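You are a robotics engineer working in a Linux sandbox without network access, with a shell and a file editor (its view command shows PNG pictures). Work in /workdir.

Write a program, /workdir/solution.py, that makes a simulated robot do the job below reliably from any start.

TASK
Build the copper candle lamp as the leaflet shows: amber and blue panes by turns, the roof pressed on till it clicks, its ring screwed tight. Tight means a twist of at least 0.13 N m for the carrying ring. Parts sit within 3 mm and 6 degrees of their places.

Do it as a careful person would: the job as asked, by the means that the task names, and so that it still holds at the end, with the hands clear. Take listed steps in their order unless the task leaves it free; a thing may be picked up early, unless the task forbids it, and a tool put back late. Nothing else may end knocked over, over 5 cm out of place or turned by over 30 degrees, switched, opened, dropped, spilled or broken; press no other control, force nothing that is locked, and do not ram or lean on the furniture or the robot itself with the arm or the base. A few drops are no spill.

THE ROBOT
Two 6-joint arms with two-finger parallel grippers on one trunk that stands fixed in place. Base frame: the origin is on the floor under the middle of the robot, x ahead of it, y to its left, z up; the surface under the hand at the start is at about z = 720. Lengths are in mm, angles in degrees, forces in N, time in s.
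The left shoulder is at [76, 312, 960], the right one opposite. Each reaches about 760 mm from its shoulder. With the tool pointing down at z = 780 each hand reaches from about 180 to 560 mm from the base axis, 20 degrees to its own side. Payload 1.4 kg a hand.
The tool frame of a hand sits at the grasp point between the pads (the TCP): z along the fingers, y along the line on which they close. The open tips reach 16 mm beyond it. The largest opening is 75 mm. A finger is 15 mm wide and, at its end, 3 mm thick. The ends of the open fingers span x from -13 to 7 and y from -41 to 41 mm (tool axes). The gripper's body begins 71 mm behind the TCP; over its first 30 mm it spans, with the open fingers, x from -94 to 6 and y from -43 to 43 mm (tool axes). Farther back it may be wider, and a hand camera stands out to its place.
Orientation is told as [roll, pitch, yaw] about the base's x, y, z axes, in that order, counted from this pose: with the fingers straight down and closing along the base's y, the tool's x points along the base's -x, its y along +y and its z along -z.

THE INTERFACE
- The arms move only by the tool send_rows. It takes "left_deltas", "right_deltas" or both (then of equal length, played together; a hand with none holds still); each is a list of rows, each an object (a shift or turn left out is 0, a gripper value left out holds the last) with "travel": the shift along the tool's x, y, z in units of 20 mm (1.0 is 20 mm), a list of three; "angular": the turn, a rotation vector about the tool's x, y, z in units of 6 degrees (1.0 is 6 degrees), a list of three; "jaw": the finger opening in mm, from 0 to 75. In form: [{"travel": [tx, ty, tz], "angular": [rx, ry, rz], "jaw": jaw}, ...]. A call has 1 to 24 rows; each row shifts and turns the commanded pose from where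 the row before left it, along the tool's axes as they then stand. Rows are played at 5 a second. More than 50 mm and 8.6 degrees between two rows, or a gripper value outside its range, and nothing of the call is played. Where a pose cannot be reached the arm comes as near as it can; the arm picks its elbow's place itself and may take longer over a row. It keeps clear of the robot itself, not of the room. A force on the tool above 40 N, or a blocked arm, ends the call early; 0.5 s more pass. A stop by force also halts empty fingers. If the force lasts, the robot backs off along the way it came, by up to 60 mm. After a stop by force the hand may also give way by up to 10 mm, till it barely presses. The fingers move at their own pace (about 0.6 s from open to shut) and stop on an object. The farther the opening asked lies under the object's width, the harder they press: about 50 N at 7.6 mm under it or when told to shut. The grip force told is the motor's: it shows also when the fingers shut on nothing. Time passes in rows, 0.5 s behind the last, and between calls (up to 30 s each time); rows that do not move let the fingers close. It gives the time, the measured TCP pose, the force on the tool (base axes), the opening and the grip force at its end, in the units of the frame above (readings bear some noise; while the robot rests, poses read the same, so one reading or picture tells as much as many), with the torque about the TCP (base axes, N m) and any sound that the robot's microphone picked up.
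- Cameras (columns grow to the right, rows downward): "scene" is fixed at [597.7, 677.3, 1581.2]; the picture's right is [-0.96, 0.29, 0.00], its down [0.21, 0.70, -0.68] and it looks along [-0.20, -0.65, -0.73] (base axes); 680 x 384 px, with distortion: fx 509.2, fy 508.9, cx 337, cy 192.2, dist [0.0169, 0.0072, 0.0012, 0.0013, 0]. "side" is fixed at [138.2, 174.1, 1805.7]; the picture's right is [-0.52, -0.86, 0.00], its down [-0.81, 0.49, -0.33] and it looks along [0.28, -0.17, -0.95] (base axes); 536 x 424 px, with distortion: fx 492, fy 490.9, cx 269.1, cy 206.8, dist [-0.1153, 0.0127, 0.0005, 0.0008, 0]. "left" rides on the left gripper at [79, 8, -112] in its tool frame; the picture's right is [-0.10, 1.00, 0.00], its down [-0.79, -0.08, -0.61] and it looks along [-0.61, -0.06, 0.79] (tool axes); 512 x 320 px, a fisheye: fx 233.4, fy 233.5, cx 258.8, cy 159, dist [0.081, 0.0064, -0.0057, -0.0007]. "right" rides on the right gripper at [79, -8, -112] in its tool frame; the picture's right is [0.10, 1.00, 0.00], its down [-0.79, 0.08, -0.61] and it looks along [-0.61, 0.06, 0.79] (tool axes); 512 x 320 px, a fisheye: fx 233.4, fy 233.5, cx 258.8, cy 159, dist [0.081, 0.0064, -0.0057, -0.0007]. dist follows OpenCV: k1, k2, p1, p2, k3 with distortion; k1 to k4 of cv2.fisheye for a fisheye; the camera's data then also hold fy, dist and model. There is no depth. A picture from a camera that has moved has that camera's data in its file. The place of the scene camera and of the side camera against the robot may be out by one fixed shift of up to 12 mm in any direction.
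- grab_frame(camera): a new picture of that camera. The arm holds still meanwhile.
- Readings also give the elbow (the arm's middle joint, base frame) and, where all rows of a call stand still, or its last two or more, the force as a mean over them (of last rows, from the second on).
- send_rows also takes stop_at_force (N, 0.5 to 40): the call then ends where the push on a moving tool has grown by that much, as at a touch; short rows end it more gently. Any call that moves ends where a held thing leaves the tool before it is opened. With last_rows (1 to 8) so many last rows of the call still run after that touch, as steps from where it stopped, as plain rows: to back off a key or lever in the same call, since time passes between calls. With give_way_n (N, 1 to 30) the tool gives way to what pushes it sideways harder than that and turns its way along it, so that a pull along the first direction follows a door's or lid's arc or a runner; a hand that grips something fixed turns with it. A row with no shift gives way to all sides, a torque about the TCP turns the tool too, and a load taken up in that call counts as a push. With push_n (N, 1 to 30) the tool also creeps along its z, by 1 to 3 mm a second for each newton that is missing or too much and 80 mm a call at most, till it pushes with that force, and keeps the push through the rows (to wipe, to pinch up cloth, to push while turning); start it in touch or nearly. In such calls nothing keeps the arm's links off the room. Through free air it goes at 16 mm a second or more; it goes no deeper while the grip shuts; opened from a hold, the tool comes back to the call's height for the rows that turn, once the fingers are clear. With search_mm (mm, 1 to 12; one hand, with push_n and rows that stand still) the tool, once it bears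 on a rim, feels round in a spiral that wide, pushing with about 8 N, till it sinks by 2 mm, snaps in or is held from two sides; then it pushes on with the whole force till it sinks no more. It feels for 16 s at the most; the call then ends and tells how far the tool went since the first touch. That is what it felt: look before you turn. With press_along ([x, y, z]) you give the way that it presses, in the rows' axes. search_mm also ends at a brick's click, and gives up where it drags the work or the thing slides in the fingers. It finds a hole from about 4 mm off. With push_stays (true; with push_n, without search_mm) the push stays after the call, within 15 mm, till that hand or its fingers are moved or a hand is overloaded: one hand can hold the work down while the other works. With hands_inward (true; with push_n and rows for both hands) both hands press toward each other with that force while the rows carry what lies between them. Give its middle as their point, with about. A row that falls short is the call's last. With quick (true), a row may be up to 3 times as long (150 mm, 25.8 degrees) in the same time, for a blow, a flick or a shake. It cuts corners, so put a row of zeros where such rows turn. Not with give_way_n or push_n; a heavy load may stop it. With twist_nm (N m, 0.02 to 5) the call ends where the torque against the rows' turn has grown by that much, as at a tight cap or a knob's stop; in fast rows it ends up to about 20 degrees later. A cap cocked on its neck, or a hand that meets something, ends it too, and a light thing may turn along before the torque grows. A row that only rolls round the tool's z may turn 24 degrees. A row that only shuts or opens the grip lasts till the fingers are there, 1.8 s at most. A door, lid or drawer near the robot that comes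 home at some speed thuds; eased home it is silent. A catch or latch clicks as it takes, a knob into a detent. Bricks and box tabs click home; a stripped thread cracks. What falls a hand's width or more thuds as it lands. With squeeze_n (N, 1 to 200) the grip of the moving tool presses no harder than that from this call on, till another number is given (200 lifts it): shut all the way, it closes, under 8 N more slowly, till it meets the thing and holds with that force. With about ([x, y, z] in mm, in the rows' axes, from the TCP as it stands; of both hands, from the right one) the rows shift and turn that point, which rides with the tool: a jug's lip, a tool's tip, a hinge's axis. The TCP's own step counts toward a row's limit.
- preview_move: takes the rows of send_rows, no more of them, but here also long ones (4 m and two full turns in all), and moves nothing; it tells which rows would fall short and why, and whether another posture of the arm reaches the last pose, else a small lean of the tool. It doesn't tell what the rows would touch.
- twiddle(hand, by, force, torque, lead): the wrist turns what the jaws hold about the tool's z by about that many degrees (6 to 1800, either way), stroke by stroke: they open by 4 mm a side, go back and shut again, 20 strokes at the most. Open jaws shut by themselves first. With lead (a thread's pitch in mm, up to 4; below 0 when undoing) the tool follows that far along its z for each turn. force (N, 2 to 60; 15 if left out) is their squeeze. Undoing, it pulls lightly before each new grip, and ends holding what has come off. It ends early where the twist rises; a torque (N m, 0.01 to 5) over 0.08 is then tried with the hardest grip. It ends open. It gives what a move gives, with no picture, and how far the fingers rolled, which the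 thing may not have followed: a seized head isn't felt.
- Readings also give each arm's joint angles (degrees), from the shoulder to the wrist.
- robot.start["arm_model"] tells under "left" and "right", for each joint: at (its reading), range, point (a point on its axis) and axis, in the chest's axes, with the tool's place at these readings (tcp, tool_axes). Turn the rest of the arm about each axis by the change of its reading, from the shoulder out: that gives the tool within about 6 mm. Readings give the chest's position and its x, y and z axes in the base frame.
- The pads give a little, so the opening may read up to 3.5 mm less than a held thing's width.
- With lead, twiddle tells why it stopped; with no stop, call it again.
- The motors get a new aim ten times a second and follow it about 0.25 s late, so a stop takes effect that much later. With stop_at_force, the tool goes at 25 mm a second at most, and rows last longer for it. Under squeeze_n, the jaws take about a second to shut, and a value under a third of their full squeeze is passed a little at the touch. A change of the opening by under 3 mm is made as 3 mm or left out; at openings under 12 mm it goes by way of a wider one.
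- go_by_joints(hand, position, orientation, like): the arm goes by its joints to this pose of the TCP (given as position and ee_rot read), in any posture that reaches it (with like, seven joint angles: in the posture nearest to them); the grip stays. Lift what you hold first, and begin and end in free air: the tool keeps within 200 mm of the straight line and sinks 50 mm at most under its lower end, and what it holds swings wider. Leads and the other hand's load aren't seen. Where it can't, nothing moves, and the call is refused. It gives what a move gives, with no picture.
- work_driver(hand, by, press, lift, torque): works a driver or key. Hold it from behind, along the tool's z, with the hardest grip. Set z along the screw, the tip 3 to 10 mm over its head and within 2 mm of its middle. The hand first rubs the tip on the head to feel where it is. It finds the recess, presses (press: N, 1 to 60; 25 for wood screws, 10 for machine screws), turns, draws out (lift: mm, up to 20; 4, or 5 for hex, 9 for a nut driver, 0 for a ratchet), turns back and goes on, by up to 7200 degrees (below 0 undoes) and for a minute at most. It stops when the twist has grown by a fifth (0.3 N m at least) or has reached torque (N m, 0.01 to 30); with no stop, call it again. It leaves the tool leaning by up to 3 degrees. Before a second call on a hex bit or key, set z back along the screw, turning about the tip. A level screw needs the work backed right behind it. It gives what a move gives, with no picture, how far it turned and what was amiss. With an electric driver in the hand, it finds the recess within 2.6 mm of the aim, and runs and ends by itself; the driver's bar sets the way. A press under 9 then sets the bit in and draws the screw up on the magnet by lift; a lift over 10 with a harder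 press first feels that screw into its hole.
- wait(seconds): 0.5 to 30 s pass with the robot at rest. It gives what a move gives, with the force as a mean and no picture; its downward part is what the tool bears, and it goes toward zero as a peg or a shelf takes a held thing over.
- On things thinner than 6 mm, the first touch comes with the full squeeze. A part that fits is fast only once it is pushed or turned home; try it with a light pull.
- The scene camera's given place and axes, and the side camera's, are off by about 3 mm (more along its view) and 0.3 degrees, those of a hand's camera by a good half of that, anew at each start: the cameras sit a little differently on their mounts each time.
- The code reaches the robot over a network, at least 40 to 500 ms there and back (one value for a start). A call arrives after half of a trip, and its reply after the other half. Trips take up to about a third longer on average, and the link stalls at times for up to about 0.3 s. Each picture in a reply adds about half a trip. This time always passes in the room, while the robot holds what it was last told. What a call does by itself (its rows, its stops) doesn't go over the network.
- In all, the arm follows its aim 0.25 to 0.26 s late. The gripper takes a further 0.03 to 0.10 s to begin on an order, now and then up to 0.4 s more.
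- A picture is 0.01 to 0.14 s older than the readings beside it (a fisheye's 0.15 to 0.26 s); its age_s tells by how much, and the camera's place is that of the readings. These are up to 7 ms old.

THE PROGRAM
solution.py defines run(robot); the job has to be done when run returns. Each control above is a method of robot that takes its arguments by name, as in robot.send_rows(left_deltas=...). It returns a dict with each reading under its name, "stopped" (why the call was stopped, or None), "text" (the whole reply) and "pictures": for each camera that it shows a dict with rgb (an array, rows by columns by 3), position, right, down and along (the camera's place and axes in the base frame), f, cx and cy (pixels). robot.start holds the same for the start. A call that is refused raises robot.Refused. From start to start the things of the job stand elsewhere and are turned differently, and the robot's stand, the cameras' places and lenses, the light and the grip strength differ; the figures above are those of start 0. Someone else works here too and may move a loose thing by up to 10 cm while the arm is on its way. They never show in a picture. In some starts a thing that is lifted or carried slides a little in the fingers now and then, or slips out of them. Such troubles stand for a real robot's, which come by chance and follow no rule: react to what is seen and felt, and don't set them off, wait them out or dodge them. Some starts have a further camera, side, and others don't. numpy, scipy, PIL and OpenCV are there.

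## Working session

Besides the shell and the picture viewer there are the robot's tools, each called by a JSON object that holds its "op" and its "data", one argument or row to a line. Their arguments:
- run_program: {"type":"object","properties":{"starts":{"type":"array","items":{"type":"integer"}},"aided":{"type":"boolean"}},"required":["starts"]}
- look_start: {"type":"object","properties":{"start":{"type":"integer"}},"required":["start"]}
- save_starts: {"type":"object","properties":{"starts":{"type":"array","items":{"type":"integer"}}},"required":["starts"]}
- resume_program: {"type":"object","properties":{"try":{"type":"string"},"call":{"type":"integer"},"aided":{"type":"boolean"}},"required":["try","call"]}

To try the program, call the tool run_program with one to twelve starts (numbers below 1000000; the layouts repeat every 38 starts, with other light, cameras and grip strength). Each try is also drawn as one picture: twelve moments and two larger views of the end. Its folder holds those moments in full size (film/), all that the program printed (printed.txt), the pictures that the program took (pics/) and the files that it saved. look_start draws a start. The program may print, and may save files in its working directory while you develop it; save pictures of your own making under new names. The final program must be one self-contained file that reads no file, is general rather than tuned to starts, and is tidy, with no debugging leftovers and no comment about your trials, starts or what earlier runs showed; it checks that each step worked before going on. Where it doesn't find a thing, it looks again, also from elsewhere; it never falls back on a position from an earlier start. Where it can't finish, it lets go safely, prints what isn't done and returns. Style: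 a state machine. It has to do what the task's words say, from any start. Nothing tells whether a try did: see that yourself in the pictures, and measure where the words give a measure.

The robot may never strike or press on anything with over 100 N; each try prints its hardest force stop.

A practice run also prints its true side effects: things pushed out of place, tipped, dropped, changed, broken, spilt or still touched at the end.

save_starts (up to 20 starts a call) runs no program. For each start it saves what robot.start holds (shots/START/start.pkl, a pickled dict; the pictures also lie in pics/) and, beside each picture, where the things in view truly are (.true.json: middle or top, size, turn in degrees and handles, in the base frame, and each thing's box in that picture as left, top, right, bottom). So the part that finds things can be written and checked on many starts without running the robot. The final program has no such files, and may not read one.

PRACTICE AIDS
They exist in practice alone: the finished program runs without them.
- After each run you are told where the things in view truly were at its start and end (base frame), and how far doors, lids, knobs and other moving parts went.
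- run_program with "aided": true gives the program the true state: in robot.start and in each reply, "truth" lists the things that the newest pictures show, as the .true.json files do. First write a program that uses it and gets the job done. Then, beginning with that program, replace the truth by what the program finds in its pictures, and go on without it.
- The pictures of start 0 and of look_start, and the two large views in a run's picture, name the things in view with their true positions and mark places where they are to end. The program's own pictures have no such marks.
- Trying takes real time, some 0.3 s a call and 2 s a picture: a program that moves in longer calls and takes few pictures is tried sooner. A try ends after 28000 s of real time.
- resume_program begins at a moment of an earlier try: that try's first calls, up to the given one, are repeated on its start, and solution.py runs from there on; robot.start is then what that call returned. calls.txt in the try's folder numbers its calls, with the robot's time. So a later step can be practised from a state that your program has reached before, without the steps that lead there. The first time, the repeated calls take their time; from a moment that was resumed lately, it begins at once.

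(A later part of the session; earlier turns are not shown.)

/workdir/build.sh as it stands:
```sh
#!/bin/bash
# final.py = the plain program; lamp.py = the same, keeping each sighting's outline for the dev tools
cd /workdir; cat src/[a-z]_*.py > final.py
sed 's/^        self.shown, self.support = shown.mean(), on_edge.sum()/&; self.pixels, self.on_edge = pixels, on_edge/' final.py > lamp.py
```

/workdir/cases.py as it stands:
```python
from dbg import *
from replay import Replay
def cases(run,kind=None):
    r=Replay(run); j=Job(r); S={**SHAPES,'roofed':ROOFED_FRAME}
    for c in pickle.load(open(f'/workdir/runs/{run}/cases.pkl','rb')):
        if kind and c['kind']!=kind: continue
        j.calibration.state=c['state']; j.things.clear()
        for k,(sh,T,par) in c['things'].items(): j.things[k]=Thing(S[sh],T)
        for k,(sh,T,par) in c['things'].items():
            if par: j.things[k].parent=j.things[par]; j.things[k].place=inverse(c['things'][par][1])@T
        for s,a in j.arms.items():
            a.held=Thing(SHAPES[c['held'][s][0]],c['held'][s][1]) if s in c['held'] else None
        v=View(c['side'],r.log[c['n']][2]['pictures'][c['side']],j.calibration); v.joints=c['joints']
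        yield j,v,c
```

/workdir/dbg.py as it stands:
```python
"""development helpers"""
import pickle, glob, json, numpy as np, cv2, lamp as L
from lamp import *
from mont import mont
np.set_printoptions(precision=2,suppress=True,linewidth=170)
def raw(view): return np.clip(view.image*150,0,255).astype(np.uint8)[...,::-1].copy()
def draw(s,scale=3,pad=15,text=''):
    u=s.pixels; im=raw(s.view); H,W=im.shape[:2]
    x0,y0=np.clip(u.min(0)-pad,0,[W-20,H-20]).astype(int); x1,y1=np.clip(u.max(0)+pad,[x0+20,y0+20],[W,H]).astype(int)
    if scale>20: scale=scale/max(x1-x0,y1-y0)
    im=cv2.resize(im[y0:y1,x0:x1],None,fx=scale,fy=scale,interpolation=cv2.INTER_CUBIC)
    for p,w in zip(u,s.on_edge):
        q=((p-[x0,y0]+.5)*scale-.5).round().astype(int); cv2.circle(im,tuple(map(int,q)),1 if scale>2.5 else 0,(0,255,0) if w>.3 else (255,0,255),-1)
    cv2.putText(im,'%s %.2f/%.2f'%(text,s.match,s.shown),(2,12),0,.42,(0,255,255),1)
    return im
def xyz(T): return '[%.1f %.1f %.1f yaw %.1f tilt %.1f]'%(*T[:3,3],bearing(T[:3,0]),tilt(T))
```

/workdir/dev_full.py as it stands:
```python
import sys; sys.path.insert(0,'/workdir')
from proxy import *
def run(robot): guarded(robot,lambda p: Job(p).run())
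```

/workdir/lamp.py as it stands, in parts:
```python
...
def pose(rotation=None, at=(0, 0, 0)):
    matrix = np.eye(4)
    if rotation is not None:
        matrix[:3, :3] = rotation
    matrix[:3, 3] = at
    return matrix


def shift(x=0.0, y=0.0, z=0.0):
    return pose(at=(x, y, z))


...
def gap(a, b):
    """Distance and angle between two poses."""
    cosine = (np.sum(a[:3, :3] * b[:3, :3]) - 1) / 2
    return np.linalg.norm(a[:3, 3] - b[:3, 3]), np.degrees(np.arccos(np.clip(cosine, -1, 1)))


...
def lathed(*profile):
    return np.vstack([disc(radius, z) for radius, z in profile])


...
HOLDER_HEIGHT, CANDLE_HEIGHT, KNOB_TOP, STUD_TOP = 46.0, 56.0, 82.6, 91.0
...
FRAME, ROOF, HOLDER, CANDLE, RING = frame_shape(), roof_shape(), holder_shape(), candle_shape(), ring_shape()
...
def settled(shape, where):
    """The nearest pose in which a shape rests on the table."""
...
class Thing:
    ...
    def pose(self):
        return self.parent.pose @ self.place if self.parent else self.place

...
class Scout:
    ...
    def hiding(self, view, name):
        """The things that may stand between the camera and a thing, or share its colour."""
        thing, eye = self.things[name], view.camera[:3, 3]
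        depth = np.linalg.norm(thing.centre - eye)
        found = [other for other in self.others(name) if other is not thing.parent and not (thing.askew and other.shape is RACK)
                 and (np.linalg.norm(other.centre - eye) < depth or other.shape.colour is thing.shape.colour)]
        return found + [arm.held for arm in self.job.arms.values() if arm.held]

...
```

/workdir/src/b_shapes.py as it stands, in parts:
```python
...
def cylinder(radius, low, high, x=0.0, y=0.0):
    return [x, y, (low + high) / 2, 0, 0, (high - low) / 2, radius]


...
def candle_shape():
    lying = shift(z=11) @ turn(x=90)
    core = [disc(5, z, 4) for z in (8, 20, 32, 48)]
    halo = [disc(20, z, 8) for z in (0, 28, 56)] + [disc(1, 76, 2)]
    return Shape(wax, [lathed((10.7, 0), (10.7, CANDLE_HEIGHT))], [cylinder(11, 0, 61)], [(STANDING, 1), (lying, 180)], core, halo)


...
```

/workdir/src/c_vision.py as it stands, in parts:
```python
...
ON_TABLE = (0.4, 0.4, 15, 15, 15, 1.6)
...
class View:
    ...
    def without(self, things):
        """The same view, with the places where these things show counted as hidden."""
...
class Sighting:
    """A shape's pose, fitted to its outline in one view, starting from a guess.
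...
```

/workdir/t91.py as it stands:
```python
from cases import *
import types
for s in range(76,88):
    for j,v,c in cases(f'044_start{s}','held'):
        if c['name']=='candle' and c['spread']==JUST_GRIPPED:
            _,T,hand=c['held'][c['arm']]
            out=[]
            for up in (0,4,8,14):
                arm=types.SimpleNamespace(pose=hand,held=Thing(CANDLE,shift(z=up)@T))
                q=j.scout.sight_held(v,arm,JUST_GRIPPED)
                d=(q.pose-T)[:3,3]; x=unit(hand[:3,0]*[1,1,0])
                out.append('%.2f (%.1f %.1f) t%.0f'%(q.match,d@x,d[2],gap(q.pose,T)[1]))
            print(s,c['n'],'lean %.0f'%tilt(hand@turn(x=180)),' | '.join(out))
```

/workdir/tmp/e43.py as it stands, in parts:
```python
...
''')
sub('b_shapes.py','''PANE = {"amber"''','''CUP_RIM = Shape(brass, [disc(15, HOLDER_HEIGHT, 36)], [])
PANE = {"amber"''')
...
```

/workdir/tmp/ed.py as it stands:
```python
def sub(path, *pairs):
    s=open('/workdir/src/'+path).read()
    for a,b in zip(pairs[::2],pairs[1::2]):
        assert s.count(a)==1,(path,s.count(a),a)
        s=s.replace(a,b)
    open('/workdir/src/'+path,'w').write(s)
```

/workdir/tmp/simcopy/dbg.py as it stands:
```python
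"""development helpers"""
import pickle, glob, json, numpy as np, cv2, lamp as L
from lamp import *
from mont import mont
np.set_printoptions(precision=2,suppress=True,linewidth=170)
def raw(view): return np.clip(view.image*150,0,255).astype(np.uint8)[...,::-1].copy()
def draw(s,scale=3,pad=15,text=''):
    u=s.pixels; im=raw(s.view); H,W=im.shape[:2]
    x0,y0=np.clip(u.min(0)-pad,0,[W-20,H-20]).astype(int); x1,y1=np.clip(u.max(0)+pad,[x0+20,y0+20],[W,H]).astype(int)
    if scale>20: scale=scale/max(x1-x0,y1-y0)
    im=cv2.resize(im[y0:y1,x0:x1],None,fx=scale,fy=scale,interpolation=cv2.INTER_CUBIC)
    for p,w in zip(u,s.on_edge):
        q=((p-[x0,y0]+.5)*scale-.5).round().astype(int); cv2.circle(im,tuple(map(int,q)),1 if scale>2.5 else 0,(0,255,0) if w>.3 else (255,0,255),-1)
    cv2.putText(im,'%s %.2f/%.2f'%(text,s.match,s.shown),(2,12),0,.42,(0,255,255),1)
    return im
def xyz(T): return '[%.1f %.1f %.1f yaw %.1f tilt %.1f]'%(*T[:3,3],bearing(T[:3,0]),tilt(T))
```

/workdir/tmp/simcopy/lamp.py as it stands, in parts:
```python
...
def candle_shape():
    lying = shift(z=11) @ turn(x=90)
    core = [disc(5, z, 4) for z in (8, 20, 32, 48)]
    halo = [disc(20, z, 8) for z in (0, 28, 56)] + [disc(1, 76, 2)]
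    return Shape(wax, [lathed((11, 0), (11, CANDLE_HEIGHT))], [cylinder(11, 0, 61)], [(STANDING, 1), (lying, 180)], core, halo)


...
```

View /workdir/runs/045_start96/film.png

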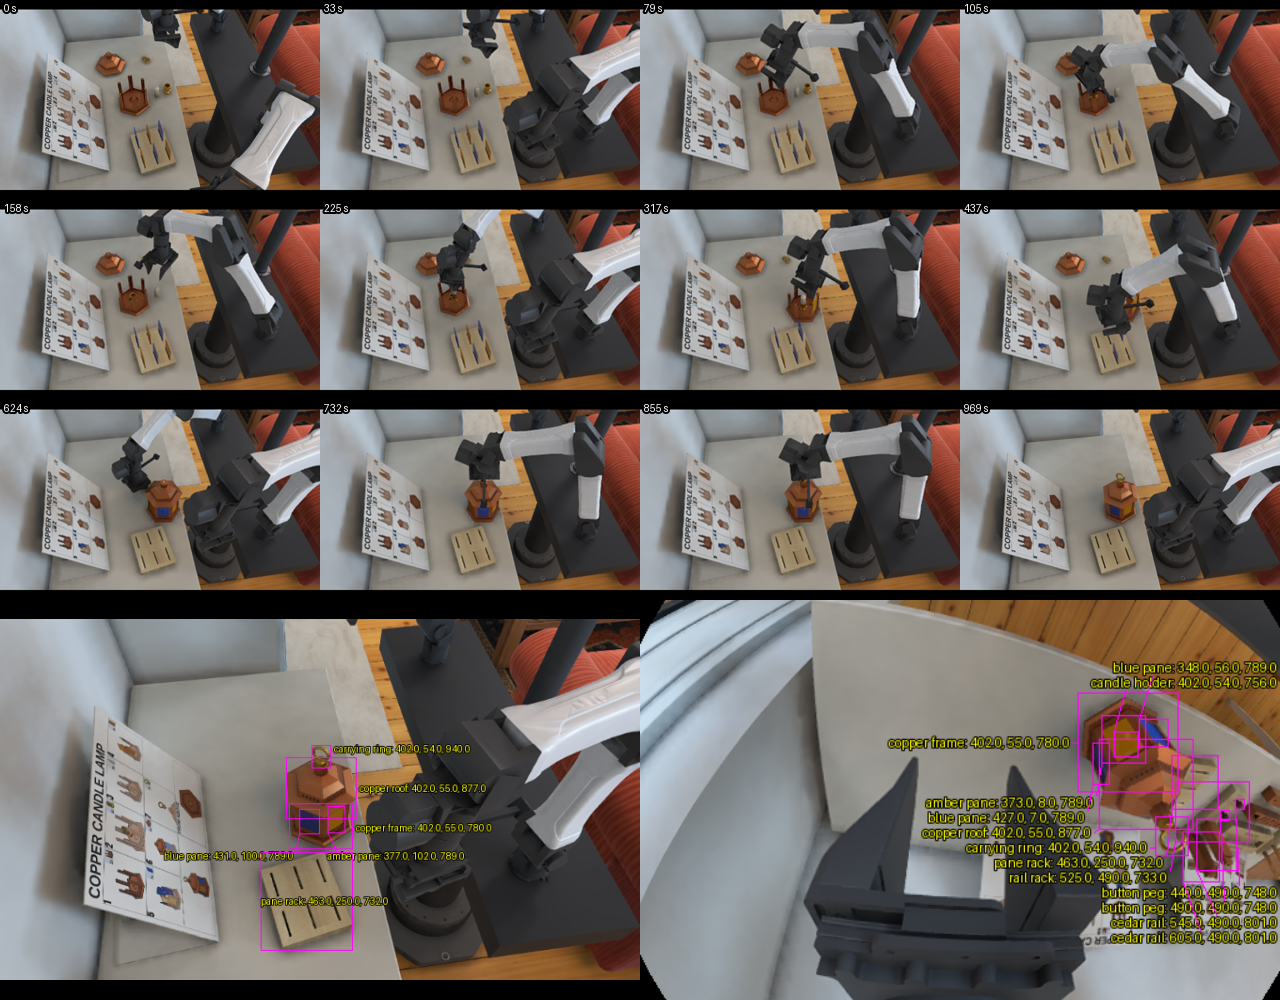

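```bash
cd /workdir; cat runs/045_start96/pics/$(ls runs/045_start96/pics | grep json | sed -n 100p); echo; grep -E " (4[0-9][0-9]|5[0-9][0-9])\.[0-9] s grab" runs/045_start96/calls.txt | awk '{printf "%s:%s ",$1,$2}'; echo; ls runs/045_start96/pics | grep png | sed -n '95,175p' | tr '\n' ' '; cat runs/045_start88/printed.txt; cat mont.py
```

```text
{"position": [380.6, 286.0, 993.2], "right": [-0.0767, 0.9954, 0.0571], "down": [0.4413, -0.0176, 0.8972], "along": [0.8941, 0.094, -0.438], "f": 233.4, "cx": 258.8, "cy": 159.0, "fy": 233.5, "dist": [0.081, 0.0064, -0.0057, -0.0007], "model": "fisheye", "age_s": 0.196}
263:401.5 265:403.6 268:408.5 270:413.1 272:415.0 274:416.6 276:420.1 278:422.1 283:428.9 286:432.6 288:434.9 290:437.0 293:442.0 295:446.1 297:448.1 299:449.9 301:451.7 303:454.9 305:457.3 310:464.6 313:469.4 315:471.7 317:473.7 320:478.8 322:484.0 324:486.0 326:487.7 328:491.1 330:493.3 335:500.3 339:510.7 341:513.2 343:515.3 345:517.1 348:520.1 351:530.5 353:532.2 355:534.1 357:536.2 359:538.0 361:548.9 367:560.6 369:562.8 371:564.9 380:575.9 384:596.2 386:598.7 
258_left.png 263_left.png 267_left.png 269_left.png 271_left.png 274_left.png 278_left.png 280_left.png 282_left.png 284_left.png 286_left.png 288_left.png 290_left.png 296_left.png 299_left.png 301_left.png 303_left.png 306_left.png 308_left.png 311_left.png 313_left.png 315_left.png 317_left.png 322_left.png 325_left.png 327_left.png 330_left.png 333_left.png 335_left.png 337_left.png 339_left.png 341_left.png 343_left.png 345_left.png 351_left.png 354_left.png 356_left.png 358_left.png 361_left.png 363_left.png 366_left.png 368_left.png 370_left.png 372_left.png 377_left.png 381_right.png 384_right.png 386_right.png 388_right.png 391_right.png 394_left.png 396_left.png 398_left.png 400_left.png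 402_left.png 405_left.png 411_left.png 413_left.png 415_left.png 424_left.png 429_right.png 431_right.png 433_right.png 435_right.png 438_right.png 445_right.png 447_right.png 450_right.png 453_right.png 458_left.png 460_left.png 462_left.png 468_right.png 473_right.png 474_left.png 476_left.png 478_left.png 480_left.png 482_left.png 483_right.png 484_left.png Setback: the left arm was stopped
Setback: the left arm was stopped on its way
The lamp is built.
import sys, cv2, numpy as np
def mont(files, out, cols=2, scale=1.5, crop=None):
    ims=[]
    for f in files:
        im=cv2.imread(f) if isinstance(f,str) else f
        if crop: im=im[crop[1]:crop[3],crop[0]:crop[2]]
        im=cv2.resize(im,None,fx=scale,fy=scale,interpolation=cv2.INTER_CUBIC)
        if isinstance(f,str): cv2.putText(im,f.split('/')[-1][:-4],(4,14),0,0.5,(0,255,0),1)
        ims.append(im)
    h=max(i.shape[0] for i in ims); w=max(i.shape[1] for i in ims)
    ims=[cv2.copyMakeBorder(i,0,h-i.shape[0],0,w-i.shape[1],0) for i in ims]
    while len(ims)%cols: ims.append(ims[0]*0)
    cv2.imwrite(out,np.vstack([np.hstack(ims[i:i+cols]) for i in range(0,len(ims),cols)]))
if __name__=='__main__':
    import glob
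    d=sys.argv[1]; cols=int(sys.argv[2]); sc=float(sys.argv[3])
    crop=None; a=sys.argv[4:]
    if ',' in a[0]: crop=[int(x) for x in a[0].split(',')]; a=a[1:]
    fs=[f for n in a for f in sorted(glob.glob(f'{d}/pics/{int(n):03d}_*.png'))]
    mont(fs,'/workdir/tmp/m.png',cols,sc,crop)
```

```bash
cd /workdir; python3 mont.py runs/045_start96 2 1.4 303 377 394 402
```

```text
(no output)
```

View /workdir/tmp/m.png

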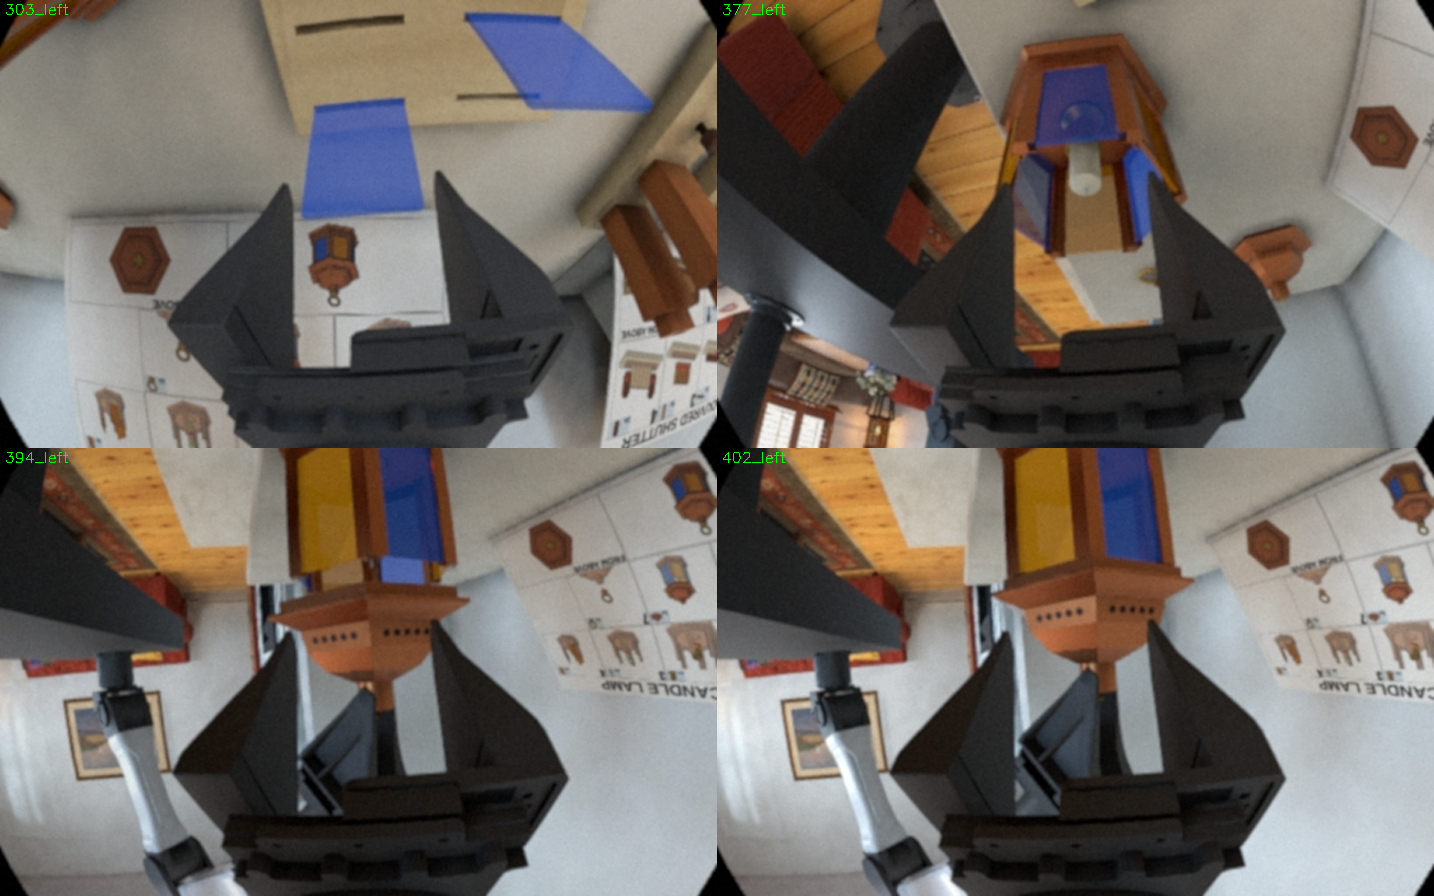

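```bash
cd /workdir; cat > t94.py <<'E'
from cases import *
import copy
def cshape(r0):
    s=copy.copy(CANDLE); s.pieces=[lathed((r0,0),(r0,CANDLE_HEIGHT))]; return s
R=(11.3,11,10.85,10.7); A=[]
for s in range(76,88):
    rows=[]
    for j,v,c in cases(f'044_start{s}','sight'):
        if c['name']=='candle':
            t=j.things['candle']; v=v.without(j.scout.hiding(v,'candle'))
            q=[Sighting(v,cshape(r),settled(CANDLE,t.pose),ON_TABLE,(9,6,4,3,2,2)) for r in R]
            rows.append([x.match for x in q]+[x.pose[2,3]-720 for x in q]+[c['again']])
    rows=np.array(rows); A.append(rows); print(s,len(rows),rows.mean(0).round(2),'first',rows[rows[:,-1]==0][:,:4].round(2).tolist())
A=np.vstack(A); print(A.mean(0).round(2))
E
python3 t94.py
```

```text
76 9 [0.71 0.74 0.74 0.72 0.37 1.27 1.59 1.85 0.67] first [[0.5, 0.51, 0.53, 0.5], [0.58, 0.61, 0.61, 0.61], [0.78, 0.79, 0.79, 0.79]]
77 6 [ 0.7   0.7   0.7   0.65 -0.87  0.01  0.41  0.67  0.67] first [[0.55, 0.55, 0.57, 0.51], [0.68, 0.7, 0.68, 0.52]]
78 4 [ 0.59  0.62  0.63  0.63 -0.56  0.17  0.55  0.96  0.5 ] first [[0.41, 0.42, 0.42, 0.43], [0.55, 0.6, 0.61, 0.61]]
79 8 [ 0.63  0.63  0.62  0.63 -0.11  0.44  0.8   0.69  0.75] first [[0.72, 0.73, 0.7, 0.68], [0.55, 0.55, 0.54, 0.49]]
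80 4 [0.63 0.65 0.67 0.64 0.18 0.95 1.38 1.29 0.75] first [[0.61, 0.65, 0.67, 0.64]]
81 3 [0.61 0.61 0.58 0.56 0.91 1.95 1.62 1.4  0.67] first [[0.52, 0.56, 0.46, 0.38]]
82 4 [ 0.62  0.64  0.64  0.64 -0.48  0.4   0.76  1.21  0.75] first [[0.51, 0.54, 0.51, 0.52]]
83 4 [0.7  0.72 0.72 0.74 0.42 1.67 1.94 2.64 0.75] first [[0.67, 0.67, 0.66, 0.65]]
84 4 [0.69 0.75 0.75 0.75 0.3  1.77 2.19 2.73 0.75] first [[0.71, 0.72, 0.73, 0.72]]
85 3 [ 0.67  0.67  0.66  0.63 -0.14  0.82  1.22  1.9   0.67] first [[0.61, 0.64, 0.6, 0.55]]
86 3 [0.65 0.65 0.65 0.64 0.67 1.51 2.08 2.29 0.67] first [[0.6, 0.56, 0.58, 0.56]]
87 3 [0.61 0.6  0.61 0.58 0.9  1.32 1.37 1.02 0.67] first [[0.57, 0.56, 0.55, 0.48]]
[0.66 0.67 0.67 0.66 0.07 0.94 1.26 1.48 0.69]
```

```bash
cd /workdir/tmp; python3 - <<'E'
from ed import sub
sub('b_shapes.py','[lathed((10.7, 0), (10.7, CANDLE_HEIGHT))], [cylinder(11, 0, 61)]','[lathed((11, 0), (11, CANDLE_HEIGHT))], [cylinder(11, 0, 61)]')
E
cd ..; ./build.sh; cat > t95.py <<'E'
from cases import *
rng=np.random.default_rng(0); F=[]
for s in range(76,88):
    for j,v,c in cases(f'044_start{s}','sight'):
        if c['name']=='candle' and not c['again']:
            t=j.things['candle']; v=v.without(j.scout.hiding(v,'candle'))
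            good=Sighting(v,CANDLE,settled(CANDLE,t.pose),ON_TABLE,(9,6,4,3,2,2))
            for k in range(60):
                r=rng.uniform(8,100); a=rng.uniform(0,6.3)
                q=Sighting(v,CANDLE,shift(r*np.cos(a),r*np.sin(a))@settled(CANDLE,good.pose),ON_TABLE,(9,6,4,3,2,2))
                F.append((s,r,gap(q.pose,good.pose)[0],q.match,q.support))
F=np.array(F); W=F[(F[:,2]>4)&(F[:,4]>14)]
print(len(F),len(W),[(t,int((W[:,3]>t).sum())) for t in (.2,.25,.3,.35,.4,.45)]); print(W[W[:,3]>.3].round(2))
E
python3 t95.py; python3 t91.py | cut -c1-70
```

```text
1020 127 [(0.2, 124), (0.25, 90), (0.3, 58), (0.35, 30), (0.4, 16), (0.45, 10)]
[[ 76.    88.73  95.57   0.43  28.04]
 [ 76.    20.78  21.94   0.31  20.15]
 [ 76.    90.69  95.63   0.42  27.08]
 [ 76.    28.47  21.07   0.31  21.22]
 [ 76.    30.67  21.07   0.31  20.93]
 [ 76.    92.98  89.69   0.33  24.02]
 [ 76.    20.56  16.42   0.3   22.2 ]
 [ 77.    21.16  11.74   0.33  22.03]
 [ 77.    25.9   21.71   0.33  21.23]
 [ 78.    88.67  94.54   0.43  28.88]
 [ 79.    30.37  25.26   0.31  14.92]
 [ 79.    68.56  62.07   0.32  20.43]
 [ 79.    57.11  62.34   0.33  20.86]
 [ 79.    92.79  93.61   0.36  19.51]
 [ 79.    58.72  57.01   0.39  19.27]
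 [ 79.    16.56   4.61   0.63  35.29]
 [ 79.    58.18  55.72   0.32  21.17]
 [ 79.    86.69  81.95   0.34  20.02]
 [ 79.    70.69  67.4    0.33  20.59]
 [ 79.    86.68 101.3    0.56  15.  ]
 [ 79.    11.75   8.58   0.36  23.83]
 [ 80.    92.72  98.5    0.33  22.67]
 [ 80.    32.74  26.55   0.34  19.05]
 [ 81.    13.18   7.59   0.32  20.94]
 [ 81.    68.59  74.72   0.31  21.35]
 [ 81.    68.18  76.02   0.31  20.61]
 [ 81.    77.94  81.8    0.31  18.73]
 [ 82.    88.43  91.72   0.31  21.44]
 [ 82.    11.25   4.24   0.46  31.84]
 [ 82.    85.95  93.26   0.31  18.76]
 [ 83.    25.86  18.99   0.37  25.51]
 [ 83.    23.2   24.94   0.4   26.08]
 [ 83.    68.66  62.4    0.5   25.28]
 [ 83.    87.5   89.74   0.31  19.87]
 [ 83.    37.47  47.51   0.47  25.19]
 [ 83.    26.52  19.01   0.36  25.06]
 [ 83.    71.27  62.4    0.56  28.6 ]
 [ 83.    45.24  47.44   0.47  25.5 ]
 [ 83.    51.01  53.77   0.36  22.45]
 [ 83.    98.46 112.     0.34  18.46]
 [ 83.    35.95  47.54   0.47  25.24]
 [ 83.    55.76  56.82   0.36  22.61]
 [ 83.    91.52 109.47   0.45  24.53]
 [ 84.    27.13  27.32   0.31  20.62]
 [ 84.    14.78   4.82   0.6   42.05]
 [ 84.    27.6   14.59   0.33  22.35]
 [ 84.    24.95  26.59   0.31  20.85]
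 [ 85.    49.32  51.21   0.39  26.99]
 [ 85.     8.84   5.79   0.36  24.25]
 [ 85.    75.58  75.87   0.41  26.07]
 [ 85.    94.43  91.22   0.38  24.21]
 [ 85.    82.92  83.8    0.39  24.32]
 [ 86.    13.75   5.36   0.4   26.64]
 [ 86.    91.97  98.17   0.4   24.47]
 [ 86.    97.64  95.96   0.4   26.63]
 [ 87.    43.68  47.13   0.3   16.22]
 [ 87.    24.65   8.71   0.39  27.34]
 [ 87.    38.95  42.7    0.3   16.52]]
76 83 lean 18 0.54 (-0.4 -0.1) t0 | 0.50 (1.5 2.2) t0 | 0.26 (-0.1 8.1
76 128 lean 7 0.66 (-0.2 0.3) t0 | 0.69 (1.4 3.4) t0 | 0.69 (1.8 4.2) 
76 149 lean 18 0.63 (-0.8 0.3) t0 | 0.67 (0.2 1.4) t0 | 0.63 (-0.0 1.2
76 194 lean 9 0.49 (-0.1 0.3) t0 | 0.49 (1.6 3.3) t0 | 0.21 (0.0 8.2) 
76 217 lean 26 0.84 (-0.1 0.1) t0 | 0.86 (0.2 0.3) t0 | 0.86 (0.3 0.5)
77 87 lean 18 0.61 (-0.5 -0.1) t0 | 0.56 (-1.4 -1.2) t0 | 0.40 (-0.3 7
77 132 lean 10 0.49 (-0.1 0.3) t0 | 0.59 (1.7 3.3) t0 | 0.63 (2.2 4.2)
77 153 lean 18 0.59 (-0.1 0.3) t0 | 0.62 (0.2 0.5) t0 | 0.63 (0.2 0.6)
78 118 lean 18 0.76 (-0.5 -0.2) t0 | 0.61 (1.0 1.7) t0 | 0.70 (0.2 0.7
79 94 lean 18 0.85 (-3.3 2.1) t0 | 0.71 (-1.2 4.6) t0 | 0.79 (-2.3 3.3
79 118 lean 19 0.57 (0.4 0.2) t0 | 0.59 (0.6 0.6) t0 | 0.59 (0.9 0.9) 
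80 94 lean 18 0.64 (-0.2 0.4) t0 | 0.58 (1.8 3.2) t0 | 0.70 (0.2 0.9) 
81 81 lean 18 0.83 (0.3 0.8) t0 | 0.78 (1.3 2.0) t0 | 0.81 (0.9 1.5) t
82 81 lean 18 0.89 (0.1 -1.5) t0 | 0.86 (0.3 -1.3) t0 | 0.80 (0.8 -0.5
83 160 lean 34 0.79 (-0.2 -0.3) t0 | 0.81 (-0.7 -0.9) t0 | 0.74 (0.5 0
84 111 lean 26 0.77 (-0.7 -0.1) t0 | 0.72 (-1.9 -1.3) t0 | 0.49 (-0.8 
85 81 lean 18 0.69 (-0.6 0.1) t0 | 0.70 (-0.4 0.4) t0 | 0.69 (0.1 0.9)
86 83 lean 18 0.53 (-2.1 0.7) t0 | 0.45 (0.4 4.2) t0 | 0.24 (-0.5 8.1)
87 76 lean 26 0.75 (0.8 0.3) t0 | 0.77 (1.1 0.7) t0 | 0.76 (1.5 1.1) t
```

```bash
cd /workdir; cp dev_full.py solution.py; cp lamp.py tmp/lamp_046.py
```

```text
(no output)
```

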